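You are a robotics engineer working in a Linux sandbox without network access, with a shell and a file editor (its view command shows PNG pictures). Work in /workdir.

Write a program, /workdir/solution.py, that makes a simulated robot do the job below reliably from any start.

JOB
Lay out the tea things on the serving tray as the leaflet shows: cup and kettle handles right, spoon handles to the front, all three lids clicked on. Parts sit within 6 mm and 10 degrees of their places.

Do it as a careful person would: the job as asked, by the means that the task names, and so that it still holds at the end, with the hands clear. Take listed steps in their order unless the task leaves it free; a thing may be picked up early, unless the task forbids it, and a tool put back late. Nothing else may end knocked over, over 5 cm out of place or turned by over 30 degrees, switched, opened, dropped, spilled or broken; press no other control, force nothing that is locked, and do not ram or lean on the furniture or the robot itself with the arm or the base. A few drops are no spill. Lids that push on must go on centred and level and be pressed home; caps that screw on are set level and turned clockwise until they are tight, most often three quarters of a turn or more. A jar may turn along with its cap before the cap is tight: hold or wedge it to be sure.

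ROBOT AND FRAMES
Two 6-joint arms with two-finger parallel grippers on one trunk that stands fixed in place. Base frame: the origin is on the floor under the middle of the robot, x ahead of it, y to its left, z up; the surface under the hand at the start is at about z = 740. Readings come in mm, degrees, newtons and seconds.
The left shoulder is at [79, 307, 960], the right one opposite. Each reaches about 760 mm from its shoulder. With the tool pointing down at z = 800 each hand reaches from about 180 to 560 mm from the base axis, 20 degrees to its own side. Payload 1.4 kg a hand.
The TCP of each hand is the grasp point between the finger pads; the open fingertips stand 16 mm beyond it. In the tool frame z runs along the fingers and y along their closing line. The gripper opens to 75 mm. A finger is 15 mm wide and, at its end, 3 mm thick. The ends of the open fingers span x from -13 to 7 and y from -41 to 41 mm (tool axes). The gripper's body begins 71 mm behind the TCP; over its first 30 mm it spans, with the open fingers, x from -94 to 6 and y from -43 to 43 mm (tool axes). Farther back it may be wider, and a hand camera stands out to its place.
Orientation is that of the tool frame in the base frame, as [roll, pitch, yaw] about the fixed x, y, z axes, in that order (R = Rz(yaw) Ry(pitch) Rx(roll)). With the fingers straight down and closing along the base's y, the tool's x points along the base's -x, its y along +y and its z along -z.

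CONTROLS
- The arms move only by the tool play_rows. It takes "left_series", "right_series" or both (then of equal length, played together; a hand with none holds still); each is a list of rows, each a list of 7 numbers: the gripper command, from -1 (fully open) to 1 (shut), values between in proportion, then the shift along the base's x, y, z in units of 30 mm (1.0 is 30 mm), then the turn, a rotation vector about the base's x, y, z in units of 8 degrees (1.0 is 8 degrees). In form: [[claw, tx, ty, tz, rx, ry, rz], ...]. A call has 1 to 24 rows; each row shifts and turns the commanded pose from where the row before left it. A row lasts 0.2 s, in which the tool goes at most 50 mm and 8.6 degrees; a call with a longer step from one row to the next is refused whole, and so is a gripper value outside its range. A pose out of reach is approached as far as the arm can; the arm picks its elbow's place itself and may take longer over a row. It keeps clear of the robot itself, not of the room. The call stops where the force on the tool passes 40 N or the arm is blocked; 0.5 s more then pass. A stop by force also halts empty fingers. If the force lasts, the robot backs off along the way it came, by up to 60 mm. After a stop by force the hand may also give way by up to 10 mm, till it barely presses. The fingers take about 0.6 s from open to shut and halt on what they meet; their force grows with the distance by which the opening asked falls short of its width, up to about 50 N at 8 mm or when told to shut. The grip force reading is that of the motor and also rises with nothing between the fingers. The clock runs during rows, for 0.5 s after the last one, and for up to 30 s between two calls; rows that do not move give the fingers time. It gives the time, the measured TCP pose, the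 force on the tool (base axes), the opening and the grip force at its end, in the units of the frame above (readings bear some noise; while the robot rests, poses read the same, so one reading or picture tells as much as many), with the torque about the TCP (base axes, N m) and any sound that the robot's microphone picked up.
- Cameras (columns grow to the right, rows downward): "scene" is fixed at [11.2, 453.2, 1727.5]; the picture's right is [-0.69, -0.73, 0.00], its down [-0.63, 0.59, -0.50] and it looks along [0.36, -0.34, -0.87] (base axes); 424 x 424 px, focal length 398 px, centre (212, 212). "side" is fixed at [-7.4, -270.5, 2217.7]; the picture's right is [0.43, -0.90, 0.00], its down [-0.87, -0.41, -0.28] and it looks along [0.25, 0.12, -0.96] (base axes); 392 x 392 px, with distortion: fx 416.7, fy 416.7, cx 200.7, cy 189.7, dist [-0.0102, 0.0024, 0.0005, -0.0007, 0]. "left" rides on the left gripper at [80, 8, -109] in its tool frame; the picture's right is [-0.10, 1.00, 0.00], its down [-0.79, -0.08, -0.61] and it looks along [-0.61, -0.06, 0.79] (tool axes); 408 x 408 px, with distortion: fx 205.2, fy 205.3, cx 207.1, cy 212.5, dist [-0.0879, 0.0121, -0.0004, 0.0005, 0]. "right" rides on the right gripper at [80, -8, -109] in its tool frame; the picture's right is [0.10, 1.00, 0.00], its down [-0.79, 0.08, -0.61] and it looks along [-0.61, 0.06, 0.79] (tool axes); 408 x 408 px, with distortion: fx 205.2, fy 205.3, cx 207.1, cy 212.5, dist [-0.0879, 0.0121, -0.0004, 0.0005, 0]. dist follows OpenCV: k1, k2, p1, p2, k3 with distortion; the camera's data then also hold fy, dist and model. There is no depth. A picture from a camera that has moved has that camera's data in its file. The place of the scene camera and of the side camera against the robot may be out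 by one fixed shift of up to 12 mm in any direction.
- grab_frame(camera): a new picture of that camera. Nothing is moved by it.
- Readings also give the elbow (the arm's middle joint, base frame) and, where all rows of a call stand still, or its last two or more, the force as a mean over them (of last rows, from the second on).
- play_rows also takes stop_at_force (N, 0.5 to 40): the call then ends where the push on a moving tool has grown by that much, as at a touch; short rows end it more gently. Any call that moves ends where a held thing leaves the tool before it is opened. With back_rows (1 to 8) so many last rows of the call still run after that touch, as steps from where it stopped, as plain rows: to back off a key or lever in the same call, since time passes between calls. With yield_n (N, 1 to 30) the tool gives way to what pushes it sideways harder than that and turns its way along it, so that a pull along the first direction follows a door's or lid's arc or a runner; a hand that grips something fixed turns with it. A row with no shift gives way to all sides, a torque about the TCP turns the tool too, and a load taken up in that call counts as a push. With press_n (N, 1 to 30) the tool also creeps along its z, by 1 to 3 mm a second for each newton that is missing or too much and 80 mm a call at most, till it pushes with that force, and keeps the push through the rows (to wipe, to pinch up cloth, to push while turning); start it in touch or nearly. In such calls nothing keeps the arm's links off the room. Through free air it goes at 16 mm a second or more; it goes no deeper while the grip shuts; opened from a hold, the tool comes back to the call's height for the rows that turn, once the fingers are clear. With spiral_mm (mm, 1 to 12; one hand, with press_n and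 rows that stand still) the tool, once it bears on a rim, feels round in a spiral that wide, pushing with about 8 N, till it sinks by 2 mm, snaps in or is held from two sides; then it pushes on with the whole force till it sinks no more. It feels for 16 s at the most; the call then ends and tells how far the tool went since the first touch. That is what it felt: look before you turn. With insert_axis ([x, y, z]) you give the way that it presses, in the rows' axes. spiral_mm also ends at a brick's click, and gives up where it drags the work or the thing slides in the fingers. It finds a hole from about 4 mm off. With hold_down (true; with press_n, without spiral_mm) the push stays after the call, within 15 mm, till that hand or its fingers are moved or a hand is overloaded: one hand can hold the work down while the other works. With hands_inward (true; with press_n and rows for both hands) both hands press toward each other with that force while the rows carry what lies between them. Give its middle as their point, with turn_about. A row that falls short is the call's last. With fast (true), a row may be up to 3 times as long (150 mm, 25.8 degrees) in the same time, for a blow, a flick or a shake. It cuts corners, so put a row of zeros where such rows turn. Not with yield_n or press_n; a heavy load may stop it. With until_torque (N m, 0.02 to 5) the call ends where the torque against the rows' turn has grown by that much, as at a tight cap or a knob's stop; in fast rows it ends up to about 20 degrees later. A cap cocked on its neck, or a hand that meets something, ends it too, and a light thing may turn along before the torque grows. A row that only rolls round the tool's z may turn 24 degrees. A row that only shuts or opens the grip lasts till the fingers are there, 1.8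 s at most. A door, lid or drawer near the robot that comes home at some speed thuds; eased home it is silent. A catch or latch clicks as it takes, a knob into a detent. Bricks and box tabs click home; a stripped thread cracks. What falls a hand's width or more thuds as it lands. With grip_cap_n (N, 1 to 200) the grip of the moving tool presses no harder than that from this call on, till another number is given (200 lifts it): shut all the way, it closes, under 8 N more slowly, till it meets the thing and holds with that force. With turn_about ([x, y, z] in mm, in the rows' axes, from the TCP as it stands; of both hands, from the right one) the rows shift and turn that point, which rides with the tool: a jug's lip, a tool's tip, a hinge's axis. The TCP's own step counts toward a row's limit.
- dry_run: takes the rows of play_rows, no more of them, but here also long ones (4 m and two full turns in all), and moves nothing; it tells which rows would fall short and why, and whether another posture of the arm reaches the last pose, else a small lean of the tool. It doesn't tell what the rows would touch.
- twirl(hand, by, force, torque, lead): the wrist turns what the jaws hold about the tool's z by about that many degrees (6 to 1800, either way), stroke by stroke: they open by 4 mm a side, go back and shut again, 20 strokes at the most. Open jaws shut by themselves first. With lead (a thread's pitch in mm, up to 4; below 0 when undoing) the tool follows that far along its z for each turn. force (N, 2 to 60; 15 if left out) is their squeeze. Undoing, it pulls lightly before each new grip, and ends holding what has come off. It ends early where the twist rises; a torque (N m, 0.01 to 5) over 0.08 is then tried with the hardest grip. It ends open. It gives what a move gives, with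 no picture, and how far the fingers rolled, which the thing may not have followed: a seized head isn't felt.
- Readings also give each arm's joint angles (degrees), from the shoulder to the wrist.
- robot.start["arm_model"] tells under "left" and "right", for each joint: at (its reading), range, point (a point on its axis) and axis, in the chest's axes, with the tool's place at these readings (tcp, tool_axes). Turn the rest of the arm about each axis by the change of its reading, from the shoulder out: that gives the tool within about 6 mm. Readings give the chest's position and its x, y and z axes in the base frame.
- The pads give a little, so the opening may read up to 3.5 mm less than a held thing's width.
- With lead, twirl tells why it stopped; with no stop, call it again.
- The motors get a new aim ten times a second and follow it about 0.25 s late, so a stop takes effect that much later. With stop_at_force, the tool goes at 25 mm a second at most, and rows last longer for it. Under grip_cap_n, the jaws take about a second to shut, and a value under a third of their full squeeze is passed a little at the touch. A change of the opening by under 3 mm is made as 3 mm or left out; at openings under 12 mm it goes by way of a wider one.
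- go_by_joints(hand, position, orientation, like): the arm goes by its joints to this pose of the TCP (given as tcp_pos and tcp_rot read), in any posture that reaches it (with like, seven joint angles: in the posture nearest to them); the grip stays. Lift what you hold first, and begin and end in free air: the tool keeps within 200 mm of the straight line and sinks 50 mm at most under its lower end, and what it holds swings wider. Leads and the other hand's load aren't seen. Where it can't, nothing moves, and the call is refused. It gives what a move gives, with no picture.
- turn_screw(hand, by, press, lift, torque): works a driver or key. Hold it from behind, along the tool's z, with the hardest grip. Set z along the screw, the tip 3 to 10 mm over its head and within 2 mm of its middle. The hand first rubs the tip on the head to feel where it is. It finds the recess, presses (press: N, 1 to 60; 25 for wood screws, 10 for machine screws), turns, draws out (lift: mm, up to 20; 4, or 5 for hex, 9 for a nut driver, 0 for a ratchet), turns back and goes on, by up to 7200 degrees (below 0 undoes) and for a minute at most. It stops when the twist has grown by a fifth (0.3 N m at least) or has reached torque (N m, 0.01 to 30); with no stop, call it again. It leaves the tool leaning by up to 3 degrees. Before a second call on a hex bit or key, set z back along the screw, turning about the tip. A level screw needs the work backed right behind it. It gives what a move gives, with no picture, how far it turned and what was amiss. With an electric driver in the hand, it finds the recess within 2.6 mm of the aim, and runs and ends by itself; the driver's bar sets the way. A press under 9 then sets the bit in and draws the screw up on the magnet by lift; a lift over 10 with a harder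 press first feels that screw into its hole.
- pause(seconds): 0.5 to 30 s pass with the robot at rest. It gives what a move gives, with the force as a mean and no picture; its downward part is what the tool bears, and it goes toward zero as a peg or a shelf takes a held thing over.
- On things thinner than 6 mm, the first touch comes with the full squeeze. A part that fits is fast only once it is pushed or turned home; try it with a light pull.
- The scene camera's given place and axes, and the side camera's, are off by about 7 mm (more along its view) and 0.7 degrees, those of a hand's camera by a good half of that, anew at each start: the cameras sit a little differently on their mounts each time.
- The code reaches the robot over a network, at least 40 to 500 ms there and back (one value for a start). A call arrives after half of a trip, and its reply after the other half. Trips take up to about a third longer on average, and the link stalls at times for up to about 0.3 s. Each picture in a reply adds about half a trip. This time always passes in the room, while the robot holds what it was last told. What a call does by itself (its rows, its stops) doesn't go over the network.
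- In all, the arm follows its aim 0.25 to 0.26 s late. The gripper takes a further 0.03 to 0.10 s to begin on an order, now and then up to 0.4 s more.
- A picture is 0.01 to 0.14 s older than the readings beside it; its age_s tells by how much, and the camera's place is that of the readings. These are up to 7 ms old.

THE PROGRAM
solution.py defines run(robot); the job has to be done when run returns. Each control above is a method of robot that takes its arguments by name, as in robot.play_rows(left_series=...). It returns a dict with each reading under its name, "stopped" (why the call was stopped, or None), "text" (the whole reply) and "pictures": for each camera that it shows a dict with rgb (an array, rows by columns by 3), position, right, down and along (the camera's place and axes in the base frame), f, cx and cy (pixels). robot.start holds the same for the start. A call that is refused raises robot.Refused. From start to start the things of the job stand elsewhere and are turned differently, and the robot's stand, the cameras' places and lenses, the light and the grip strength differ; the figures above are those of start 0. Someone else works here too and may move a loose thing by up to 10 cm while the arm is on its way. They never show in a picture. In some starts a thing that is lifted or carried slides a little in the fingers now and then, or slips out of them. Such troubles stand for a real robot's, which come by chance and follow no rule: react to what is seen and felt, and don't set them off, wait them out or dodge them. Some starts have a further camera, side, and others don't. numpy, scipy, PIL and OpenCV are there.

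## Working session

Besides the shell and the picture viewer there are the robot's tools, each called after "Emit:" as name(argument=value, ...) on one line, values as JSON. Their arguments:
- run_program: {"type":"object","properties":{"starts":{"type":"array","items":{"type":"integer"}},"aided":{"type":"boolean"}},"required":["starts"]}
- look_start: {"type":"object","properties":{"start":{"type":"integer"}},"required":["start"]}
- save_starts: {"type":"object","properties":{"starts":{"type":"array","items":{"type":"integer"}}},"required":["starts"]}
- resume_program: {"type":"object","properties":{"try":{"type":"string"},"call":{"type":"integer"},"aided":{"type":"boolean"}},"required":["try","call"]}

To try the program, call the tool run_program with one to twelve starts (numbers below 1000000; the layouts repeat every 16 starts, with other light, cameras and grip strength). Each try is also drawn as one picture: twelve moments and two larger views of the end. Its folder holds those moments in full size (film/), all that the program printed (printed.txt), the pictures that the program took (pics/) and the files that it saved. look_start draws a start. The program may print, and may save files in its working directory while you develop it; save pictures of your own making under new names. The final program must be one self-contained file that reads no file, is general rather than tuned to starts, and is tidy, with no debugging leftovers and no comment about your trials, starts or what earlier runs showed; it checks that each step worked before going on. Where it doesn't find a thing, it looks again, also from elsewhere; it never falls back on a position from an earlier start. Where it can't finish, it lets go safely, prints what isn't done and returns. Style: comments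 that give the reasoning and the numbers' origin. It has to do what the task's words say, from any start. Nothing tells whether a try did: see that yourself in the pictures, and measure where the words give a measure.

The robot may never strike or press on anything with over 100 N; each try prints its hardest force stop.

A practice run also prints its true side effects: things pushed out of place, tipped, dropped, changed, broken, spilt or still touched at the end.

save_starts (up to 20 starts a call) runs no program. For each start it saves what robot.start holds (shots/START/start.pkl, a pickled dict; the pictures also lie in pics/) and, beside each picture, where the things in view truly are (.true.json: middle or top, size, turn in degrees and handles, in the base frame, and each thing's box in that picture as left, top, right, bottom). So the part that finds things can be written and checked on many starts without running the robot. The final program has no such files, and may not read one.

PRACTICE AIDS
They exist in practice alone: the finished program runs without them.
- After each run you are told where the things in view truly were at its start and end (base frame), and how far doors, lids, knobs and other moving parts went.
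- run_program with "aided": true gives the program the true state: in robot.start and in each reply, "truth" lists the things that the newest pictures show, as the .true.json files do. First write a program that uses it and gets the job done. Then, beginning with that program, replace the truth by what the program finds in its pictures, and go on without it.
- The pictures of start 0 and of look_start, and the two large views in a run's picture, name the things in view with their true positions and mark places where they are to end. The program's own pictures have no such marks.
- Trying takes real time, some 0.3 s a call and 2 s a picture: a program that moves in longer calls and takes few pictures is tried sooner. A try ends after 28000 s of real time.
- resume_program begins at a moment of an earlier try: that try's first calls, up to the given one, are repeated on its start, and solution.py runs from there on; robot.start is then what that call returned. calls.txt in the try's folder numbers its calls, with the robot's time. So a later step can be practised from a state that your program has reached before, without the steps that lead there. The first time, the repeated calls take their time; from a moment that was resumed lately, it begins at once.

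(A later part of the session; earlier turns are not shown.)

```bash
cd /workdir && cat src/p6_see.py dev.py
```

```text
# ----------------------------------------------------------------------------------------------
# Seeing: a shape's pose is fitted so that its edges fall on like steps of colour in the pictures
# ----------------------------------------------------------------------------------------------


def twists(frame, points):
    """How the points move for 1 mm along, and one degree about, each of the frame's axes."""
    axes = frame[:3, :3].T[:, None]
    return np.r_[np.broadcast_to(axes, (3, len(points), 3)),
                 np.radians(np.cross(axes, points - frame[:3, 3]))]


def outline(shape, pose, view, others):
    """The shape's edge points that the view shows: their indices, their places, the edges' normals
    in the picture and the step of colour to expect there."""
    facing = ((apply(inv(pose), view.eye) - shape.quads[:, 0]) * shape.normals).sum(1) > 0
    one, two = facing[shape.sides].T
    index = np.flatnonzero((one != two) | (one & shape.marked))
    points, tangents = apply(pose, shape.points[index]), shape.tangents[index] @ pose[:3, :3].T
    uv, rays, far = view.project(points), unit(points - view.eye), norm(points - view.eye)
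    across = np.cross(rays, tangents)
    keep = (view.free(uv) > 4) & (norm(across) > 0.3)
    keep[keep] = cast(view.eye, rays[keep], [(shape, pose)])[0] > far[keep] - 1
    index, points, tangents, uv, rays, far, across = (
        a[keep] for a in (index, points, tangents, uv, rays, far, across))
    across = unit(across) / view.focal[0]
    rays = unit(np.r_[rays - across, rays + across])
    own, colour = cast(view.eye, rays, [(shape, pose)])
    depth, behind = cast(view.eye, rays, others)
    behind[np.isinf(depth)] = WHITE
    # What the shape rests on may seem to cut into it by a few millimetres.
    colour = np.where((own < depth + 3)[:, None], colour, behind).reshape(2, -1, 3) @ OPPONENT
    keep = (depth.reshape(2, -1).min(0) > far - 4) & np.isfinite(own.reshape(2, -1)).any(0)
    normals = unit(view.project(points + tangents) - uv)[:, ::-1] * (1, -1)
    normals *= np.sign(((view.project(points + 200 * across) - uv) * normals).sum(1))[:, None]
    steps = (colour[1] - colour[0]) / (colour[..., :1].mean(0) + 30)
    return index[keep], points[keep], normals[keep], steps[keep]


class Evidence:
    """What lies across each expected edge of some bodies, in half pixels up to reach either way."""

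    def __init__(self, bodies, views, others, frame, reach):
        self.offsets = np.arange(-2 * reach, 2 * reach + 1) / 2
        wide = np.arange(-2 * reach - 2, 2 * reach + 3) / 2
        rates, lines, steps, trust = [], [], [], []
        for view, (k, (shape, pose)) in itertools.product(views, enumerate(bodies)):
            index, points, normals, step = outline(shape, pose, view, bodies[:k] + bodies[k + 1:] + others)
            uv = view.project(points)
            rates.append(((view.project(points + 0.1 * twists(frame, points)) - uv)
                          * normals).sum(-1).T / 0.1)
            places = uv[:, None] + wide[:, None] * normals[:, None]
            along = normals[:, None, ::-1] * (0.9, -0.9)
            lines.append((sample(view.lab, places + along, np.nan)
                          + sample(view.lab, places - along, np.nan)) / 2)
            steps.append(step)
            # Edges at the foot, where a shadow lies, count less; so do those far from the frame.
            trust.append(np.where(shape.points[index, 2] < 2.5, 0.3, 1)
                         / (1 + (norm(points - frame[:3, 3]) / 150) ** 2))
        self.rates, lines, steps, trust = map(np.concatenate, (rates, lines, steps, trust))
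        size = norm(steps)[:, None]
        change = np.nan_to_num(lines[:, 4:] - lines[:, :-4])
        level = np.nan_to_num((lines[:, 4:, 0] + lines[:, :-4, 0]) / 2) + 30
        # Where both sides are expected alike, shading decides which is the brighter.
        self.rise = np.where(size > 0.2, np.einsum("nsc,nc->ns", change, unit(steps)),
                             abs(change[..., 0]))
        alike = np.clip(self.rise / (norm(change) + 1e-6), 0, 1) ** 3
        strength = (self.rise / level / (0.03 + 0.17 * size)) ** 2
        self.quality = alike * strength / (1 + strength)
        self.weight = np.clip(size[:, 0] / 0.35, 0.4, 1) * trust
        self.peaks = np.zeros_like(self.rise, bool)
        self.peaks[:, 1:-1] = (self.rise[:, 1:-1] > self.rise[:, :-2]) & (
            self.rise[:, 1:-1] >= self.rise[:, 2:])

    def search(self, twists, blur):
        """The support that the edges give to each of the twists."""
        support = cv2.GaussianBlur((self.quality * self.peaks).astype(np.float32), (0, 0),
                                   2 * blur, sigmaY=0.01) * 5 * blur
        support = np.minimum(support, 1) * self.weight[:, None].astype(np.float32)
        support[:, [0, -1]] = 0
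        sums, firsts = [], np.arange(len(support)) * len(self.offsets)
        for some in np.array_split(twists, len(twists) // 2000 + 1):
            slots = np.clip(2 * (some @ self.rates.T - self.offsets[0]) + 0.5, 0, len(self.offsets) - 1)
            sums.append(support.ravel()[slots.astype(int) + firsts].sum(1))
        return np.concatenate(sums)

    def nearest(self, expected, scale):
        """The best edge near each expected offset: its offset and its quality."""
        liking = self.quality * self.peaks * np.exp(-((self.offsets - expected[:, None]) / scale) ** 2 / 2)
        rows, slot = np.arange(len(liking)), np.clip(liking.argmax(1), 1, len(self.offsets) - 2)
        before, top, after = (self.rise[rows, slot + k] for k in (-1, 0, 1))
        fine = np.clip((after - before) / np.maximum(4 * top - 2 * (before + after), 1e-6), -0.5, 0.5)
        return self.offsets[slot] + fine / 2, (self.quality * self.peaks)[rows, slot]


def fit(bodies, views, others, spread, frame=None, window=None):
    """Fit (shape, pose)s as one to the views, from a guess that may be off by spread along and about
    the axes of frame (the first's own, if none). A window of twists is searched first.

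    Gives the first's pose, the share of the edges that are found, and how many are in sight."""
    frame = bodies[0][1] if frame is None else frame
    held, total = [inv(frame) @ pose for _, pose in bodies], np.zeros(6)
    stages = [(5, 2.0), (3, 1.0)] if window is None else [(0, 0), (4, 1.5), (3, 1.0)]
    for reach, scale in stages:
        if not reach:
            pixel = min(norm(view.eye - frame[:3, 3]) / view.focal[0] for view in views)
            span = norm(window[:, :3]).max() + np.radians(norm(window[:, 3:]).max()) * bodies[0][0].radius
        seen = Evidence([(shape, frame @ T) for (shape, _), T in zip(bodies, held)], views, others, frame,
                        reach or int(min(span / pixel, 30)) + 3)
        if len(seen.weight) < 12:
            return frame @ held[0], 0.0, 0
        x = np.zeros(6)
        if not reach:
            x = window[(seen.search(window, 1.2) * (1 - 0.01 * norm(window / spread) ** 2)).argmax()]
        for _ in range(3 if reach else 0):
            offsets, quality = seen.nearest(seen.rates @ x, scale)
            # Errors run alike along an edge, so a point counts as if it were 1.5 pixels off.
            w = seen.weight * quality / (1 + ((offsets - seen.rates @ x) / scale * 1.5) ** 2) / 1.5 ** 2
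            prior = 1 / np.square(spread)
            x = np.linalg.solve((seen.rates.T * w) @ seen.rates + np.diag(prior),
                                (seen.rates.T * w) @ offsets - prior * total)
        frame, total = frame @ nudge(x), total + x
    found = quality * np.exp(-(offsets - seen.rates @ x) ** 2 / 2 / 1.2 ** 2)
    return frame @ held[0], found @ seen.weight / seen.weight.sum(), seen.weight.sum()


def window(*axes):
    """All twists made of the given (limit, step) or None along and about x, y and z."""
    ranges = [np.arange(-(a[0] // a[1]), a[0] // a[1] + 1) * a[1] if a else [0.0] for a in axes]
    return np.stack(np.meshgrid(*ranges), -1).reshape(-1, 6)


# -- finding things without a guess

CELL = 2.5


def plan_edges(kind):
    """The kind's level outline from above: points, normals and steps of colour.

    Short sides count as much as long ones, lest any long line pass for a slim thing."""
    view = View(dict(rgb=np.zeros((8, 8, 3)), f=500, cx=200, cy=200), shift(z=900) @ turn(0, 180))
    view.room = np.full((400, 400), 9, np.float32)
    ground = Shape(box((160, 160, 160), (-400, 400), (-400, 400), (-2, -1)), step=900)
    _, points, normals, steps = outline(kind.shape, np.eye(4), view, [(ground, np.eye(4))])
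    keep = (abs(points[:, 2] - kind.level) < 5) & (norm(steps) > 0.1)
    points, normals, steps = points[keep, :2], normals[keep] * (1, -1), steps[keep]
    weight = np.minimum(norm(steps), 0.5)
    weight = weight / (np.square(normals @ normals.T) @ weight)
    return points, normals, unit(steps) * (weight / weight.sum())[:, None]


def plan_gradients(views, plane):
    """The pictures' steps of colour, laid onto a level grid and averaged: an outline at just that
    height falls on the same cells in all of them."""
    total, count = np.zeros((2, *plane.shape), np.float32), np.zeros(plane.shape[:2], np.float32)
    for view in views:
        coarse = view.project(plane[::4, ::4]).astype(np.float32)
        uv = sample(coarse, np.stack(np.indices(plane.shape[:2])[::-1], -1) / 4, -99)
        lab = cv2.GaussianBlur(sample(view.lab, uv), (0, 0), 0.7)
        steps = np.array(np.gradient(lab, axis=(1, 0))) / (lab[..., :1] + 30)
        rays = view.eye - plane
        weight = (view.free(uv) > 4) * (rays[..., 2] / norm(rays) ** 2 * 300).clip(0) ** 3
        total += steps * (weight / np.sqrt(np.square(steps).sum((0, 3)) + 0.03 ** 2))[..., None]
        count += weight
    return (total / (count + 0.02)[..., None]).transpose(0, 3, 1, 2)


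def guesses(kind, views, middle, half, ground, yaws, most, taken):
    """The likeliest upright poses of a kind within a rectangle of the table, off the taken things."""
    margin = kind.shape.radius
    plane = grid(half[0] + margin, half[1] + margin, CELL, ground + kind.level) + (*middle, 0)
    size = [fft.next_fast_len(n, True) for n in plane.shape[:2]]
    spectrum = fft.rfft2(plan_gradients(views, plane), size)
    points, normals, steps = plan_edges(kind)
    scores = []
    for yaw in yaws:
        R = turn(2, yaw)[:2, :2]
        column, row = np.round(-points @ R.T / CELL).astype(int).T
        pattern = np.zeros((*size, 2, 3), np.float32)
        np.add.at(pattern, (row, column), (normals @ R.T)[:, :, None] * steps[:, None])
        scores.append(fft.irfft2((spectrum * fft.rfft2(pattern.transpose(2, 3, 0, 1))).sum((0, 1)), size))
    scores = np.array(scores)[:, :plane.shape[0], :plane.shape[1]]
    best, found = scores.max(0) * (abs(plane[..., :2] - middle) < half).all(-1), []
    for thing in taken:
        best[thing.covers(plane)] = 0
    while len(found) < most and best.max() > 0.1:
        at = np.unravel_index(best.argmax(), best.shape)
        found.append((best[at], stood(*plane[at][:2], ground, yaws[scores[:, at[0], at[1]].argmax()])))
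        best[norm(plane - plane[at]) < 0.45 * margin] = 0
    return found


def best_views(views, point, count=3):
    """The views that show the point nearest, and clear of the fingers."""
    def merit(view):
        far = norm(point - view.eye)
        return min(view.free(view.project(point)) * far / view.focal[0], 45) / far ** 1.5
    return [view for view in sorted(views, key=merit, reverse=True)[:count] if merit(view) > 0]


def likeness(shape, pose, views, others):
    """How well the colours on and around the shape go with those that it would show there."""
    seen, expected = [], []
    for view in views:
        middle = apply(pose, shape.middle)
        along = unit(middle - view.eye)
        right = unit(np.cross(view.pose[:3, 1], along))
        points = middle + (shape.radius + 8) * grid(1, 1, 0.05)[..., :2] @ [right, np.cross(along, right)]
        rays = unit(points - view.eye).reshape(-1, 3)
        own, colour = cast(view.eye, rays, [(shape, pose)])
        depth, behind = cast(view.eye, rays, others)
        behind[np.isinf(depth)] = WHITE
        shown = np.isfinite(own) & (own < depth + 3)
        uv = view.project(points)
        keep = (cv2.dilate(shown.reshape(41, 41).astype(np.uint8), np.ones((7, 7))) > 0) & (view.free(uv) > 3)
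        if keep.sum() > 20:
            for pile, rgb in ((seen, sample(view.rgb, uv)[keep]),
                              (expected, np.where(shown[:, None], colour, behind)[keep.ravel()])):
                tone = np.log(rgb + 25) @ OPPONENT
                pile.append(tone - tone.mean(0))
    return unit(np.concatenate(seen).ravel()) @ unit(np.concatenate(expected).ravel()) if seen else 0.0


# The upper side of a handle as (x, z), the width that it shows within, and whether it is brighter
# (1) or darker (-1) than what lies behind it.
HANDLES = {"cup": ([(34, 55), (37, 56), (40, 56), (43, 55), (46, 52.5), (49, 49), (51, 44)], 7.5, 1),
           "kettle": ([(56, 120), (64, 120), (72, 120), (80, 116), (88, 110), (96, 102), (101, 85)], 14, -1)}


def handle_turns(kind, pose, views):
    """The turns of a round body at which the pictures show a ridge where its handle would be."""
    path, width, sign = HANDLES[kind.name]
    yaws = np.arange(0, 360, 1.5)
    lines = apply(pose @ turn(2, yaws), [(x, y, z) for y in (-width, 0, width) for x, z in path])
    left, crest, right = np.split(lines, 3, 1)
    total, count = 0, 3
    for view in views:
        uv, rays, far = view.project(lines), unit(crest - view.eye), norm(crest - view.eye)
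        a, b, c = np.split(sign * np.log(sample(view.lab, uv)[..., 0] + 15), 3, 1)
        body = Shape(lathe(WHITE, (kind.foot, 0), (path[0][0] - 0.7 * width, kind.level)), step=99)
        clear = cast(view.eye, rays.reshape(-1, 3), [(body, pose)])[0].reshape(far.shape) > far - 3
        weight = (clear * (view.free(uv).reshape(len(yaws), 3, -1).min(1) > 2)
                  * np.square(norm(np.cross(rays, unit(right - left))) * 250 / far))
        total += (np.tanh(np.minimum(b - a, b - c) / 0.15).clip(-0.3) * weight).sum(1)
        count += weight.sum(1)
    ridge, turns = sum(np.roll(total / count, k) * (3 - abs(k)) for k in range(-2, 3)), []
    while len(turns) < 4 and ridge.max() > (0.5 * turns[0][0] if turns else -9):
        turns.append((ridge.max(), yaws[ridge.argmax()]))
        ridge[abs(wrap(yaws - turns[-1][1])) < 20] = -9
    return [yaw for _, yaw in turns]


UPRIGHT = np.array([6, 6, 0.6, 0.2, 0.2, 8])      # how far a guess at a standing thing may be off


def around(kind, reach=4.5):
    """The window in which a standing thing is looked for near a guess."""
    return window((reach, 1.5), (reach, 1.5), None, None, None, (12, 3) if kind.period else None)


def find(kind, views, middle, half, ground, bodies, taken):
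    """Things of a kind within a rectangle of the table: (score, thing), the likeliest first.

    ground tells the height that a thing stands at, and the bodies may hide it; the taken things
    leave no room for it."""
    round_body = kind.name in ("cup", "kettle", "stand") or not kind.period
    yaws = [0] if round_body else np.arange(0, kind.period, max(300 / kind.shape.radius, 4))
    found = []
    most = 10 if kind.name in ("spoon", "sweet") else 4
    for _, pose in guesses(kind, views, middle, half, ground(middle), yaws, most, taken):
        pose[2, 3] = ground(pose[:2, 3])
        near = best_views(views, apply(pose, kind.shape.middle))
        if not near:
            continue
        turns = range(0, 180, 20) if kind.name == "stand" else [0]
        if kind.name in HANDLES:
            pose = fit([(kind.shape, pose)], near, bodies, UPRIGHT, window=around(kind))[0]
            turns = handle_turns(kind, pose, near)
        for yaw in turns:
            T, score, _ = fit([(kind.shape, pose @ turn(2, yaw))], near, bodies, UPRIGHT,
                              window=around(kind))
            # The two tubs, packs and lids differ in a colour alone, which may show only from aside.
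            wide = best_views(views, T[:3, 3], 8)
            if not kind.twin or likeness(kind.shape, T, wide, bodies) > likeness(kind.twin.shape, T, wide, bodies):
                found.append((score * (1 + likeness(kind.shape, T, near, bodies)) / 2, Thing(kind, T)))
    best = []
    for score, thing in sorted(found, key=lambda entry: -entry[0]):
        points = apply(thing.pose, kind.skin[::40])
        if all(other.covers(points).mean() < 0.15 for _, other in best):
            best.append((score, thing))
    return best

# ======================= development wrapper =======================
import pickle,time,base64,traceback,zlib
RESUME=None
PLACES=None
class Spy:
    def __init__(s,robot,n=0): s.r=robot;s.n=n;s.start=robot.start;s.Refused=robot.Refused;s.t=0;s.truth={};s.last=None
    def __getattr__(s,name):
        f=getattr(s.r,name)
        def g(**k):
            s.n+=1;r=f(**k);s.t=r.get('t',s.t)
            for t in r.get('truth') or []: s.truth.setdefault(t['name'],{});s.last=r['truth']
            snd=r.get("heard")
            if r.get('stopped') or snd: L(f'   !! {snd} {(r.get("stopped") or "").split("hand): ")[-1][:60]}',*[l[-40:] for l in r['text'].split('\n') if 'first touch' in l])
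            return r
        return g
_log=open('log.txt','w');SPY=None;VIEWS=[]
def L(*a): print(f'[{SPY.n} {SPY.t:.0f}s]',*a,file=_log,flush=True)
def R(v,d=1): return np.round(np.asarray(v,float),d).tolist()
def describe(G):
    z=G[:3,2];return f"tilt {np.degrees(np.arccos(-z[2]))*(1 if G[2,0]<=0 else -1):.0f} at {np.round(G[:3,3]).astype(int).tolist()}"
_look=Arm.look
def look(arm):
    v=_look(arm);v.i=len(VIEWS)
    VIEWS.append(dict(tag='run',h=arm.hand,rgb=v.rgb.astype(np.uint8),pose=v.pose,tcp=v.tcp,state=v.state,gap=v.gap,n=SPY.n,truth=SPY.last,fits=[],pic=dict(f=v.focal[0],fy=v.focal[1],cx=v.centre[0]+.5,cy=v.centre[1]+.5,dist=v.dist)));return v
Arm.look=look
_fit=fit;QUIET=[True];SC=[]
nm=lambda sh:next(k for k,v in JOB.kinds.items() if v.shape is sh)
def fit(bodies,views,others,spread,frame=None,window=None):
    r=_fit(bodies,views,others,spread,frame,window)
    SC.append(r[1])
    if not QUIET[0]:
        F=bodies[0][1] if frame is None else frame
        d=between(np.eye(4),inv(F)@r[0]@inv(bodies[0][1])@F)
        L(f'   fit v{[v.i for v in views]} {nm(bodies[0][0])} d={R(d)} s={r[1]:.2f} n={r[2]:.0f}')
        for v in views: VIEWS[v.i]['fits'].append(dict(bodies=[(nm(a),b) for a,b in bodies],others=[(nm(a),b) for a,b in others],spread=spread,frame=frame,pose=r[0],score=r[1]))
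    return r
_find=find
def find(kind,*a):
    q=QUIET[0];QUIET[0]=True;r=_find(kind,*a);QUIET[0]=q
    if not q: L('   find',kind.name,[(round(s,2),R(t.pose[:2,3],0)) for s,t in r[:3]])
    return r
_settle=Arm.settle
def settle(arm,T,*a,**k):
    n=SPY.n;b=between(arm.pose,T);r=_settle(arm,T,*a,**k);L(f'   settle {R(b[:3])} -> {R(between(arm.pose,T))} in {SPY.n-n}');return r
Arm.settle=settle
_grip=Arm.grip
def grip(arm,o,*a,**k):
    b=arm.pose;_grip(arm,o,*a,**k);L(f'   grip {o:.0f} gap {arm.gap:.1f} F {arm.reply[arm.hand+"_grip_force"]:.0f} moved {R(between(b,arm.pose)[:3])}')
Arm.grip=grip
TN={'kettle':'kettle','glass':'glass','napkin pack':'napkin pack','coaster':'coaster','stand':'napkin stand','saucer':'saucer','cup':'cup','spoon':'spoon','tea tub':'tea tub','sugar tub':'sugar tub','tea pack':'bag pack','sugar pack':'sachet','tray':'tray'}
def truly(job,place):
    T=getattr(SPY,'last',None);name=PLAN[place][0]
    if not T or name not in TN: return ''
    for t in T:
        if 'tray' in t['name']: job._tt=stood(*t['centre'][:2],TABLE,t['yaw'])
    if not hasattr(job,'_tt'): return ''
    p=place
    while PLAN[p][1]!='tray': p=PLAN[p][1]
    G=job._tt@shift(*{**RINGS,**FRAMES}[p][:2]);o=[]
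    for t in T:
        if TN[name] in t['name']:
            P=stood(*t['centre'][:2],t['foot_top_z'][0],t['yaw'])@shift({'kettle':-22.5,'cup':-13.3}.get(name,0));D=inv(G)@P
            o.append((norm(D[:2,3]),f"TRUE {R(D[:2,3])} yaw {wrap(yaw_of(D),job.kinds[name].period or 1):.1f} z {R(np.array(t['foot_top_z'])-TABLE)} tilt {t.get('tilt',0)}"))
    return min(o)[1] if o else ''
FR=[]
_follow=Arm.follow
def follow(arm,*legs,**k):
    q0=arm.q
    try: _follow(arm,*legs,**k)
    finally:
        if len(legs[-1]): FR.append(dict(h=arm.hand,q0=q0,to=np.array(legs[-1][-1]),q=arm.q,aim=arm.aim,way=arm.way,load=arm.load,speed=k.get('speed',45),touch=k.get('touch',False),n=SPY.n))
    if k.get('touch'): L(f'   reached, left {R(between(forward(arm.hand,arm.q),forward(arm.hand,legs[-1][-1])))} F {R(arm.force,0)}')
Arm.follow=follow
_press=Arm.press
def press(arm,*a):
    b=arm.pose;n=SPY.n;r=_press(arm,*a);L(f'   press {r} in {SPY.n-n-1} moved {R(between(b,arm.pose)[:3])}');return r
Arm.press=press
LASTB=['']
def _binit(s,m): Exception.__init__(s,m);LASTB[0]=m[:60];L('   blocked:',m[:90])
Blocked.__init__=_binit
class Dev(Job):
    def take(s,move):
        thing=move.thing;L(f'  take {thing.kind.name} at {R(thing.pose[:3,3],0)} {move.arm.hand} {describe(thing.pose@move.open)} open {move.opening:.0f} skew {abs(move.open-move.shut).max()>0}');return Job.take(s,move)
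    def put(s,move,aim,*a):
        L(f'  put {R(aim[:3,3],0)} {describe(aim@move.shut)}');r=Job.put(s,move,aim,*a)
        L(f'   stands {R(between(np.eye(4),inv(s.goal(a[0]) if a and a[0] else aim)@move.thing.pose@min(move.kind.turns,key=lambda T:abs(wrap(yaw_of(inv(s.goal(a[0]) if a and a[0] else aim)@move.thing.pose@T))))))}');return r
    def lower(s,move,*a):
        r=Job.lower(s,move,*a);L(f'   high {r[1]:.1f}');return r
    def in_hand(s,move,view,spread):
        h=move.held;q=QUIET[0];QUIET[0]=True;SC.clear();Job.in_hand(s,move,view,spread);QUIET[0]=q
        W=view.tcp;c=apply(W,(-3,0,8));d=between(W@h@inv(W@h)@shift(*c),W@move.held@inv(W@h)@shift(*c))
        VIEWS[view.i]['fits'].append(dict(bodies=[(move.kind.name,W@h)],others=[(nm(a),b) for a,b in s.others(move.thing)],spread=spread,frame=None,pose=W@move.held,score=SC[0],held=h))
        L(f'   in_hand v{view.i} d={R(d)} s={SC[0]:.2f}/{max(SC[1:]):.2f} gap {move.arm.gap:.1f} lean {tilt_of(W@move.held):.0f}')
    def recover(s,move):
        L('  RECOVER',LASTB[0],'gap',move.arm.gap);return Job.recover(s,move)
    def look_for(s,thing,*a):
        L('  LOOK FOR',thing.kind.name);return Job.look_for(s,thing,*a)
    def lay(s,place):
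        s.checkpoint(place);L(f'{place.upper()} cpu {time.process_time():.0f}')
        try: return Job.lay(s,place)
        finally: L(f' = {place}',truly(s,place))
    def survey(s):
        L('SURVEY');QUIET[0]=True;Job.survey(s);QUIET[0]=False;L('survey',len(s.things))
    def checkpoint(s,tag):
        st=dict(n=SPY.n,things=[(t.kind.name,t.pose,t.place) for t in s.things],out=s.out and s.out.hand,
            arms={h:{k:({a:b for a,b in v.items() if a not in('pictures','text','truth')} if k=='reply' else v) for k,v in vars(a).items() if k not in('robot','frictions')}|dict(fr=[vars(f) for f in a.frictions]) for h,a in s.arms.items()})
        CHECK.setdefault(tag,pickle.dumps(st));pickle.dump(CHECK,open('check.pkl','wb'))
CHECK={}
def dev_job(robot):
    global SPY,JOB
    SPY=Spy(robot)
    if RESUME:
        st=pickle.loads(zlib.decompress(base64.b64decode(RESUME)));SPY.n=st['n']
        SPY.start={**st['arms']['left']['reply'],**st['arms']['right']['reply']}
    JOB=job=Dev(SPY)
    for t in robot.start.get('truth') or []:
        if 'tray' in t['name']: job._tt=stood(*t['centre'][:2],TABLE,t['yaw'])
    if RESUME:
        job.things=[]
        for a,P,pl in st['things']: job.things.append(Thing(job.kinds[a],P));job.things[-1].place=pl
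        job.tray=job.things[0];job.surveyed=True;job.out=job.arms.get(st['out']);QUIET[0]=False
        for h in HANDS:
            for f,v in zip(job.arms[h].frictions,st["arms"][h].pop("fr")): vars(f).update(dict(doubts=0*v["misses"]+.1)|v)
            vars(job.arms[h]).update(st['arms'][h])
    return job
def dev_end(job):
    pickle.dump(dict(log=VIEWS,fr=FR,errors={h:job.arms[h].errors for h in HANDS},tray=job.tray.pose),open('log.pkl','wb'))
    print('cpu',round(time.process_time()))
def run(robot):
    job=dev_job(robot)
    try:
        if not RESUME: job.calibrate();job.survey()
        for place in PLACES or PLAN:
            if not any(t.place==place for t in job.things):
                try: job.lay(place)
                except (Blocked,Lost) as e:
                    L('FAILED',place,repr(e));print('FAILED',place,repr(e))
                    break
        job.checkpoint('end');job.park(job.out,job.terrain())
    except Exception: L(traceback.format_exc());print('crash')
    finally: dev_end(job)
```

```bash
cd /workdir && cat src/p1_kin.py | head -170; cat sm.sh lg.sh mkdev.py ed.py; sed -n 1,40p src/p3_tray.py
```

```text
import itertools
from contextlib import suppress

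import cv2
import numpy as np
from scipy import fft
from scipy.spatial.transform import Rotation

cv2.setNumThreads(1)

# ----------------------------------------------------------------------------------------------
# Poses: 4 x 4 matrices in mm, angles in degrees. Most helpers also take stacks of them.
# ----------------------------------------------------------------------------------------------


def turn(axis, deg):
    """Rotation about the x (0), y (1) or z (2) axis."""
    a = np.radians(np.asarray(deg, float))
    T = np.zeros(a.shape + (4, 4))
    i, j = (axis + 1) % 3, (axis + 2) % 3
    T[..., axis, axis] = T[..., 3, 3] = 1
    T[..., i, i] = T[..., j, j] = np.cos(a)
    T[..., j, i] = np.sin(a)
    T[..., i, j] = -T[..., j, i]
    return T


def shift(x=0.0, y=0.0, z=0.0):
    T = np.eye(4)
    T[:3, 3] = x, y, z
    return T


def stood(x, y, z, yaw):
    """Pose of something that stands upright at x, y, z."""
    return shift(x, y, z) @ turn(2, yaw)


def nudge(v):
    """Pose made of a shift v[:3] and a rotation vector v[3:]."""
    T = shift(*v[:3])
    T[:3, :3] = cv2.Rodrigues(np.radians(np.asarray(v[3:], float)))[0]
    return T


def about(point, T):
    """The motion T, but turning about the point."""
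    return shift(*point) @ T @ shift(*-np.asarray(point))


def upright(T):
    return stood(*T[:3, 3], yaw_of(T))


def inv(T):
    out = np.zeros_like(T)
    out[..., :3, :3] = np.swapaxes(T[..., :3, :3], -1, -2)
    out[..., :3, 3] = -np.einsum("...ji,...j->...i", T[..., :3, :3], T[..., :3, 3])
    out[..., 3, 3] = 1
    return out


def apply(T, points):
    return np.asarray(points, float) @ np.swapaxes(T[..., :3, :3], -1, -2) + (
        T[..., None, :3, 3] if T.ndim > 2 else T[:3, 3])


def between(A, B):
    """Shift and rotation vector, in the outer frame's axes, that lead from pose A to pose B."""
    R = B[:3, :3] @ A[:3, :3].T
    return np.r_[B[:3, 3] - A[:3, 3], Rotation.from_matrix(R).as_rotvec(degrees=True)]


def yaw_of(T):
    return np.degrees(np.arctan2(T[..., 1, 0] - T[..., 0, 1], T[..., 0, 0] + T[..., 1, 1]))


def tilt_of(T):
    return np.degrees(np.arccos(np.clip(T[..., 2, 2], -1, 1)))


def wrap(deg, period=360.0):
    return (deg + period / 2) % period - period / 2


def norm(v):
    return np.linalg.norm(v, axis=-1)


def unit(v):
    return v / np.maximum(norm(v)[..., None], 1e-9)


# ----------------------------------------------------------------------------------------------
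# Kinematics. Lengths and ranges are those of robot.start["arm_model"], less its idle third joint.
# Angles are kept in the right arm's sense; the left arm counts three of its joints the other way.
# ----------------------------------------------------------------------------------------------

HANDS = ("right", "left")
BASE = {"left": np.array([60.0, 300.0, 960.0]), "right": np.array([60.0, -300.0, 960.0])}
SENSE = {"left": np.array([-1, 1, 1, 1, -1, -1]), "right": np.ones(6)}
STRAIGHT = np.array([0, 0, 90, 90, 90, 0])   # readings with the upper arm upright, the tool down
# The elbow is straight at -76 degrees. Within 10 of that, friction alone reads as a 40 N blow.
Q_MIN = np.array([-148, -88, -66, -178, -88, -118])
Q_MAX = np.array([148, 118, 85, -2, 88, 118])
SHOULDER, UPPER_ARM, FOREARM, WRIST = 20.0, 264.0, (245.0, 60.0), 74.0
DOWN = np.diag([-1.0, 1.0, -1.0, 1.0])       # the tool with its fingers straight down
FLANGE = shift(-44.0, 0, -166.3) @ DOWN      # the TCP, from where the last two axes cross


def links(hand, q):
    """Frames of the six joints and of the TCP."""
    q = np.asarray(q, float)
    steps = ((shift(*BASE[hand]), 2, 1), (shift(SHOULDER), 1, 1), (shift(z=UPPER_ARM), 1, 1),
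             (shift(FOREARM[0], 0, FOREARM[1]), 1, 1), (shift(z=-WRIST), 0, -1), (np.eye(4), 2, -1))
    frames, T = [], np.eye(4)
    for j, (offset, axis, sign) in enumerate(steps):
        T = T @ offset @ turn(axis, sign * q[..., j])
        frames.append(T)
    return frames + [T @ FLANGE]


def forward(hand, q):
    return links(hand, q)[-1]


def inverse(hand, T):
    """Joint angles, elbow up, for TCP poses; NaN where the arm is too short."""
    W = T @ inv(FLANGE)
    w = W[..., :3, 3] - BASE[hand]
    swing = np.degrees(np.arctan2(w[..., 1], w[..., 0]))
    L = turn(2, -swing) @ W
    pitch = np.degrees(np.arctan2(L[..., 0, 2], L[..., 2, 2]))
    side = np.degrees(np.arcsin(np.clip(L[..., 1, 2], -1, 1)))
    roll = -yaw_of(turn(0, side) @ turn(1, -pitch) @ L)
    out = np.hypot(w[..., 0], w[..., 1]) - SHOULDER + WRIST * np.sin(np.radians(pitch))
    up = w[..., 2] + WRIST * np.cos(np.radians(pitch))
    fore = np.hypot(*FOREARM)
    c = (out ** 2 + up ** 2 - UPPER_ARM ** 2 - fore ** 2) / (2 * UPPER_ARM * fore)
    bend = np.arccos(np.where(abs(c) < 1, c, np.nan))
    lean = np.degrees(np.arctan2(out, up)
                      - np.arctan2(fore * np.sin(bend), UPPER_ARM + fore * np.cos(bend)))
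    elbow = np.degrees(bend - np.arctan2(FOREARM[0], FOREARM[1]))
    return np.stack([swing, lean, elbow, pitch - lean - elbow, side, roll], -1)


def leeway(q):
    """Degrees left to the nearest joint limit (negative where there is no solution).

    Those of a stretching elbow count less, as they give hardly any more reach."""
    return np.nan_to_num(np.minimum((q - Q_MIN) / (1, 1, 2.5, 1, 1, 1), Q_MAX - q).min(-1), nan=-99.0)


def jacobian(hand, q):
    """Shift (mm) and turn (degrees) of the TCP for one degree of each joint."""
    F = links(hand, q)
    axes = np.array([F[0][:3, 2], F[1][:3, 1], F[2][:3, 1], F[3][:3, 1], -F[4][:3, 0],
                     -F[5][:3, 2]])
    arms = F[6][:3, 3] - np.array([f[:3, 3] for f in F[:6]])
    return np.c_[np.radians(np.cross(axes, arms)), axes].T


def tool(heading=0.0, tilt=0.0, roll=0.0):
    """The tool leaning by tilt so that its fingers point toward heading."""
    return turn(2, heading) @ turn(1, -np.asarray(tilt)) @ turn(2, roll) @ DOWN
#!/bin/bash
# one line per run: attempts per place and troubles
for r in "$@"; do echo "== $r"; python3 - "$r" <<'PY'
import sys,re
out=[];n=0;ev=[]
for l in open(f'/workdir/runs/{sys.argv[1]}/log.txt'):
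    t=l.split('] ',1)[-1].strip()
    if t.startswith('take'): n+=1
    elif t.startswith('RECOVER'): ev.append('R:'+re.sub(r"Blocked\(|['\")]",'',t[8:].split(' gap')[0])[:22])
    elif t.startswith('LOOK FOR'): ev.append('LF')
    elif t.startswith('SURVEY') and out: ev.append('SV')
    elif t.startswith('!!') and t!='!! snap': ev.append('!'+t[3:].replace('None','').strip()[:20])
    elif t.startswith('press False'): ev.append('nosnap')
    elif t.startswith('= '):
        m=re.match(r'= (.*?) ?(TRUE \[(.*?), (.*?)\] yaw (\S+) z .* tilt (\S+))?$',t);p=m[1].replace('left ','L').replace('right ','R').replace('sugar ','s').replace('tea ','t').replace('kettle ','k')
        s=p+(f'*{n}' if n!=1 else '')
        if m[2]:
            e=(float(m[3])**2+float(m[4])**2)**.5
            if e>4.5 or abs(float(m[5]))>6 or float(m[6])>4: s+=f' BAD({e:.0f}mm,{m[5]},t{m[6]})'
        import collections;c=collections.Counter(ev)
        if ev or s!=p: out.append(s+(' ['+','.join(k+(f'x{v}' if v>1 else '') for k,v in c.items())+']' if ev else ''))
        else: out.append('.')
        n=0;ev=[]
    elif t.startswith('FAILED'): out.append(t[:70]);break
    elif 'Error' in t or re.match(r'\w*(Blocked|Lost|StopIteration)',t): out.append('CRASH '+t[:90])
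print(' '.join(out))
PY
done
#!/bin/bash
# lg.sh run [from-regex] [to-regex]
f=/workdir/runs/$1/log.txt
awk -v a="$2" -v b="$3" 'a==""||$0~a{p=1} p&&b!=""&&$0~b{exit} p' $f | grep -v settle | sed 's/^\[\([0-9]*\) [0-9]*s\]/\1/; s/, /,/g; s/  */ /g; s/-0\.0/0/g; s/\.0\([],]\)/\1/g' | cut -c1-${W:-150}
"""mkdev.py [run:place] [places=a,b] [extra.py]"""
import sys,glob,pickle,base64,zlib,ast
s=''.join(open(f).read() for f in sorted(glob.glob('/workdir/src/p[1-8]_*.py')));d=open('/workdir/dev.py').read()
for a in sys.argv[1:]:
    if a.startswith('places='): d=d.replace('PLACES=None','PLACES='+repr(a[7:].split(',')))
    elif a.endswith('.py'): d+=open(a).read()
    else:
        r,p=a.split(':');b=pickle.load(open(f'/workdir/runs/{r}/check.pkl','rb'))[p]
        d=d.replace('RESUME=None','RESUME='+repr(base64.b64encode(zlib.compress(b))));print('resume',r,'call',pickle.loads(b)['n'])
ast.parse(s+d);open('/workdir/solution.py','w').write(s+d)
def sub(p,*pairs):
    import glob
    p=glob.glob(f'/workdir/src/{p}_*.py')[0] if len(p)==2 else p
    s=open(p).read()
    for a,b in pairs:
        assert s.count(a)==1,(p,a,s.count(a))
        s=s.replace(a,b)
    open(p,'w').write(s)
def cut(p,a,b,new):
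    """replace from the start of a up to the start of b"""
    import glob
    p=glob.glob(f'/workdir/src/{p}_*.py')[0] if len(p)==2 else p
    s=open(p).read();assert s.count(a)==1,(a,s.count(a));i=s.index(a);j=s.index(b,i+1) if b else len(s)
    open(p,'w').write(s[:i]+new+s[j:])


# ----------------------------------------------------------------------------------------------
# The tray. Its frame has x to the right and y to the back, as in the leaflet's plan, and z = 0 on
# the table. The raised gold outlines, measured in close-ups, serve as a calibration target.
# ----------------------------------------------------------------------------------------------

TABLE = 740.0
TRAY_FLOOR, RIB_MIDDLE, RIB_TOP = 6.0, 10.8, 11.5
RINGS = {"stand": (-158.3, 86.2, 46.4), "kettle": (130.9, 71.2, 64.8),
         "left saucer": (-147.5, -77.0, 37.5), "right saucer": (18.4, -77.0, 37.5),
         "coaster": (162.0, -98.7, 38.3)}                                 # x, y, radius
FRAMES = {"tea": (-64.8, 86.3, 30.2, 44.3), "sugar": (13.2, 86.3, 30.2, 44.3),
          "left spoon": (-64.8, -77.4, 15.7, 64.3), "right spoon": (100.4, -77.4, 15.7, 64.3),
          "sweet": (162.2, -26.5, 25.4, 13.3)}                            # x, y, half sizes


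def rib_distance(xy):
    """Signed distance to the nearest outline's middle line, positive outside."""
    rings, frames = np.array(list(RINGS.values())), np.array(list(FRAMES.values()))
    xy = xy[..., None, :2]
    d = np.concatenate([norm(xy - rings[:, :2]) - rings[:, 2],
                        (abs(xy - frames[:, :2]) - frames[:, 2:]).max(-1)], -1)
    return np.take_along_axis(d, abs(d).argmin(-1)[..., None], -1)[..., 0]


def grid(half_x, half_y, step, z=0.0):
    x, y = np.meshgrid(np.arange(-half_x, half_x + 1e-6, step),
                       np.arange(-half_y, half_y + 1e-6, step))
    return np.stack([x, y, np.full_like(x, z)], -1)


def gold_points(view, tray, margin):
    """Points on thin gold lines, as they would lie in the plane of the outlines (tray frame)."""
    step = 1.25
    plane = grid(220 + margin, 155 + margin, step, RIB_MIDDLE)
    world = apply(tray, plane.reshape(-1, 3)).reshape(plane.shape)
    rgb = sample(cv2.GaussianBlur(view.rgb, (0, 0), 0.6), view.project(world), np.nan)
    seen = cv2.erode(np.isfinite(rgb[..., 0]).astype(np.uint8), np.ones((7, 7))) > 0
    seen &= unit(view.eye - world)[..., 2] > 0.4
```

```bash
cd /workdir && cat lib.py t41.py t42.py show.py; ls runs | tail -8; ls runs/027_start0
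```

```text
import pickle,sys,numpy as np,cv2
def load(run):
    return pickle.load(open(f'/workdir/runs/{run}/log.pkl','rb'))
def sheet(ims,path,cols=4,s=1.0,labels=None):
    ims=[cv2.resize(np.ascontiguousarray(np.clip(i,0,255).astype(np.uint8)[...,::-1]),None,fx=s,fy=s,interpolation=cv2.INTER_CUBIC if s>1 else cv2.INTER_AREA) for i in ims]
    h=max(i.shape[0] for i in ims);w=max(i.shape[1] for i in ims)
    rows=-(-len(ims)//cols);out=np.zeros((rows*h,cols*w,3),np.uint8)
    for k,i in enumerate(ims):
        if labels is not None: cv2.putText(i,str(labels[k]),(3,14),0,.5,(0,0,255),1)
        out[k//cols*h:k//cols*h+i.shape[0],k%cols*w:k%cols*w+i.shape[1]]=i
    cv2.imwrite(path,out)
import glob
for _f in sorted(glob.glob('/workdir/src/p[1-8]_*.py')): exec(compile(open(_f).read(),_f,'exec'))
def views(d,tags=('tour',)):
    out=[]
    for i,l in enumerate(d['log']):
        if l['tag'] in tags:
            v=View(dict(l['pic'],rgb=l['rgb']),l['pose'],l['gap']);v.i=i;v.hand=l['h'];v.state=l['state'];a=Arm.__new__(Arm);a.hand=l['h'];a.errors=d['errors'][l['h']];v.pose=a.true_from(v.state)@a.mount();v.tcp=a.true_from(v.state);v.mask_hand(v.tcp);out.append(v)
    return out
def virt(v,c,half=60,n=400,up=(0,0,1)):
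    """virtual pinhole aimed at c"""
    c=np.asarray(c,float);z=unit(c-v.eye);x=unit(np.cross(z,up));y=np.cross(z,x)
    P=np.eye(4);P[:3,:3]=np.c_[x,y,z];P[:3,3]=v.eye
    f=n/2/half*norm(c-v.eye)
    u,w=np.meshgrid(np.arange(n)-n/2+.5,np.arange(n)-n/2+.5)
    pts=v.eye+(u[...,None]*x+w[...,None]*y)/f*200+z*200
    uv=v.project(pts).astype(np.float32)
    im=cv2.remap(v.rgb,uv,None,cv2.INTER_CUBIC)
    return View(dict(rgb=im,f=f,cx=n/2,cy=n/2),P)
def draw(v,im,pts,col=(255,0,0),closed=False):
    uv=v.project(np.asarray(pts,float));cv2.polylines(im,[np.round(uv*16).astype(np.int32)],closed,col,1,cv2.LINE_AA,4)
def dots(v,im,pts,col=(255,0,0),r=1):
    for p in v.project(np.asarray(pts,float)).reshape(-1,2): cv2.circle(im,tuple(np.round(p*16).astype(int).tolist()),int(r*16),col,-1,cv2.LINE_AA,4)
def best(V,c,n=4,maxd=330):
    c=np.asarray(c,float);o=[]
    for v in V:
        uv=v.project(c);d=norm(c-v.eye)
        if 70<uv[0]<340 and 50<uv[1]<165 and d<maxd and (c-v.eye)@v.pose[:3,2]>0: o.append((d,v))
    return [v for d,v in sorted(o,key=lambda t:t[0])[:n]]
def bright(im,g=None):
    g=g or 235/np.percentile(im,99)
    return np.ascontiguousarray((np.clip(im*g/255,0,1)**.8*255).astype(np.uint8))
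def truth(d,name,key='truth'):
    return [t for t in d[key] if name in t['name']]

def overlay(v,shape,pose,others=(),half=None,n=300,g=1.3):
    c=apply(pose,shape.middle);w=virt(v,c,half or shape.radius*1.1,n);im=bright(w.rgb,g)
    i,p,nn,st=outline(shape,pose,v,list(others));dots(w,im,p,(255,0,0),.7);return im

class Fake:
    """kinematic stand-in for the robot"""
    class Refused(Exception): pass
    def __init__(s,n=0):
        s.start=pickle.load(open(f'/workdir/shots/{n}/start.pkl','rb'));s.r=dict(s.start);s.r['stopped']=None;s.r['t']=0
        s.T={h:Arm(s,h).reading for h in HANDS}
    def _set(s,h,T):
        s.T[h]=T;q=inverse(h,T);s.r[h+'_joint angles']=np.insert(q*SENSE[h]+STRAIGHT,2,0);s.r[h+'_tcp_pos']=T[:3,3];s.r[h+'_tcp_rot']=Rotation.from_matrix(T[:3,:3]).as_euler('xyz',True);return dict(s.r)
    def go_by_joints(s,hand,position,orientation):
        T=shift(*position);T[:3,:3]=Rotation.from_euler('xyz',orientation,True).as_matrix();return s._set(hand,T)
    def play_rows(s,fast=False,**k):
        h='left' if 'left_series' in k else 'right';T=s.T[h].copy()
        for r in k[h+'_series']:
            r=np.array(r);assert norm(r[1:4])*30<=(150 if fast else 50) and norm(r[4:])*8<=(25.8 if fast else 8.6)
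            T[:3,3]+=r[1:4]*30;T[:3,:3]=nudge([0,0,0,*r[4:]*8])[:3,:3]@T[:3,:3];s.r['t']+=.2
        s.r['t']+=.8
        return s._set(h,T)
    def grab_frame(s,camera):
        p=dict(s.start['pictures'][camera]);C=s.T[camera]@mount_of(camera);p.update(position=C[:3,3],right=C[:3,0],down=C[:3,1],along=C[:3,2]);return dict(pictures={camera:p})

import json,time
def survey_data(n):
    r=glob.glob(f'/workdir/runs/01[012]_start{n}')[0].split('/')[-1];d=load(r);return d,views(d,('survey',))
NAMES={'kettle':'kettle','glass':'glass','napkin pack':'napkin pack','coaster':'coaster','stand':'napkin stand','saucer':'saucer','cup':'cup','spoon':'spoon','tea tub':'tea tub','sugar tub':'sugar tub','tea pack':'bag pack','sugar pack':'sachet','tray':'tray'}
def true_poses(T):
    out={}
    for k,s in NAMES.items():
        for t in T:
            if s in t['name']:
                P=stood(t['centre'][0],t['centre'][1],t['foot_top_z'][0],t['yaw'])
                if k=='kettle': P=P@shift(-22.5)
                if k=='cup': P=P@shift(-13.3)
                out.setdefault(k,[]).append(P)
    return out
def offline_job(n):
    d,V=survey_data(n);job=Job(Fake(n))
    for h in HANDS: job.arms[h].errors=d['errors'][h]
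    job.tray.pose=d['tray'];job.things=[job.tray]
    return job,d,V
def describe(G):
    z=G[:3,2];return f"tilt {np.degrees(np.arccos(-z[2]))*(1 if G[2,0]<=0 else -1):.0f} at {np.round(G[:3,3]).astype(int).tolist()}"
def why(job,thing,pose,grasps,gaps,top=3):
    ter=job.terrain(thing);k=thing.kind;out=[]
    for arm in job.arms.values():
        P=(pose@grasps).reshape(-1,4,4);g=np.broadcast_to(gaps[:,None],grasps.shape[:2]).ravel()
        q=arm.solve(P);ab=arm.solve(shift(z=45)@backed(P,k.entry));ok=(leeway(q)>4)&(leeway(ab)>3)
        s=f'{arm.hand[0]}: reach {(leeway(q)>4).sum()}/{ok.sum()}/{len(P)}'
        if ok.any():
            I=np.flatnonzero(ok);T=P[I];pts=apply(T,HAND_POINTS)+HAND_SIDES[:,None]*(T[:,:3,1]*g[I,None]/2)[:,None]
            sl=ter.clearance(pts)-HAND_NEEDS;r=ter.room(arm,q[I],g[I])[0]
            for i in np.argsort(-r)[:top]:
                j=sl[i].argmin();s+=f'\n    f{I[i]//grasps.shape[1]} {describe(T[i])} room {r[i]:.1f} hand {sl[i,j]:.1f} pt {np.round(HAND_POINTS[j]).astype(int).tolist()} w {np.round(pts[i,j]).astype(int).tolist()} q {np.round(q[I[i]]).astype(int).tolist()}'
        else:
            i=leeway(q).argmax();s+=f' best q {np.round(q[i]).tolist()} {describe(P[i])}'
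        out.append(s)
    return '\n  '.join(out)
def job_at(n,upto):
    job,d,V=offline_job(n);job.things=[Thing(job.kinds[a],P) for a,P in pickle.load(open(f'v/things{n}.pkl','rb'))];job.tray=job.things[0];job.surveyed=True
    for place,(name,host,foot,mouth) in PLAN.items():
        c=[t for t in job.things if t.kind.name==name and not t.place]
        if place==upto: return job,c,job.goal(place)
        c[0].pose=job.goal(place);c[0].place=place
def view_of(d,i):
    l=d['log'][i];v=View(dict(l['pic'],rgb=l['rgb']),l['pose'],l['gap']);v.tcp=l['tcp'];v.mask_hand(v.tcp);return v
def job_from(run,tag):
    st=pickle.loads(pickle.load(open(f'/workdir/runs/{run}/check.pkl','rb'))[tag]);job=Job(Fake(0))
    for a,P,pl in st['things']: job.things.append(Thing(job.kinds[a],P));job.things[-1].place=pl
    job.tray=job.things[0];job.surveyed=True;job.out=job.arms.get(st['out'])
    for h in HANDS:
        for f,v in zip(job.arms[h].frictions,st["arms"][h].pop("fr")): vars(f).update(dict(doubts=0*v["misses"]+.1)|v)
        vars(job.arms[h]).update(st['arms'][h]);job.robot.T[h]=forward(h,job.arms[h].aim)
    return job
from lib import *
def plan(n,show):
    job,d,V=offline_job(n);job.things=[Thing(job.kinds[a],P) for a,P in pickle.load(open(f'v/things{n}.pkl','rb'))];job.tray=job.things[0];job.surveyed=True
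    t0=time.time();out=[]
    for place,(name,host,foot,mouth) in PLAN.items():
        c=[t for t in job.things if t.kind.name==name and not t.place]
        if not c: out.append(f'{place} MISSING!!');continue
        try: goal=job.goal(place)
        except StopIteration: continue
        cost,m,th=min([(*job.choose(t,goal),t) for t in c],key=lambda o:o[0])
        o=place.replace('left ','L').replace('right ','R').replace('sugar','s').replace('tea','t').replace('kettle','k')
        if m is None: o+=' NONE!!'
        else:
            o+=f' {cost:.0f}'
            for hop in range(4):
                if m is None: o+=' LOST!!';break
                z=m.open[:3,2];o+=f"{m.arm.hand[0]}{np.degrees(np.arccos(-z[2]))*(1 if m.open[2,0]<=0 else -1):.0f}"+('s' if abs(m.open-m.shut).max()>0 else '')
                aim,final=job.destination(m)
                if final: break
                th.pose=aim;o+=f'>{np.round(aim[:2,3]).astype(int).tolist()}'.replace(' ','');_,m=job.choose(th,goal)
        th.pose=goal;th.place=place
        if '!!' in o or any(s in place for s in show): out.append(o)
    print(n,'|'.join(out),f'{time.time()-t0:.0f}s')
for n in sys.argv[2:]: plan(int(n),sys.argv[1].split(','))
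from lib import *
for a in sys.argv[1:]:
    n,place=a.split(':');job,c,goal=job_at(int(n),place);th=c[0];k=th.kind
    print(a,np.round(th.pose[:2,3]),round(float(yaw_of(th.pose))),'\n PICK',why(job,th,th.pose,k.opens,k.openings,2),'\n PUT',why(job,th,goal,k.shuts,k.loose,2))
"""show.py run view[:fit][:half] ... -> v/a.png ; fit index default 0; 'r' = raw picture"""
from lib import *
K=make_kinds();d=load(sys.argv[1]);ims=[];lab=[]
def view_of(d,i):
    l=d['log'][i];v=View(dict(l['pic'],rgb=l['rgb']),l['pose'],l['gap']);v.tcp=l['tcp'];v.mask_hand(v.tcp);return v
for a in sys.argv[2:]:
    p=a.split(':');i=int(p[0]);v=view_of(d,i);l=d['log'][i]
    if len(p)>1 and p[1]=='r' or not l['fits']: ims.append(bright(v.rgb));lab.append(a);continue
    f=l['fits'][int(p[1]) if len(p)>1 and p[1] else 0];sh=K[f['bodies'][0][0]].shape
    w=virt(v,apply(f['pose'],sh.middle),float(p[2]) if len(p)>2 else sh.radius*1.15,408,up=-v.pose[:3,1]);im=bright(w.rgb)
    _,pts,_,_=outline(sh,f['pose'],v,[(K[n].shape,P) for n,P in f['others']]);dots(w,im,pts,(255,0,0),.8);ims.append(im);lab.append(f"{a} {f['score']:.2f}")
sheet(ims,'v/a.png',min(len(ims),3 if len(ims)!=4 and len(ims)<7 else 4),1,lab)
023_start3
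024_start2
025_start2
026_start3
027_start0
027_start1
027_start2
027_start3
calls.txt
check.pkl
film
film.png
log.pkl
log.txt
pics
printed.txt
solution.py
```

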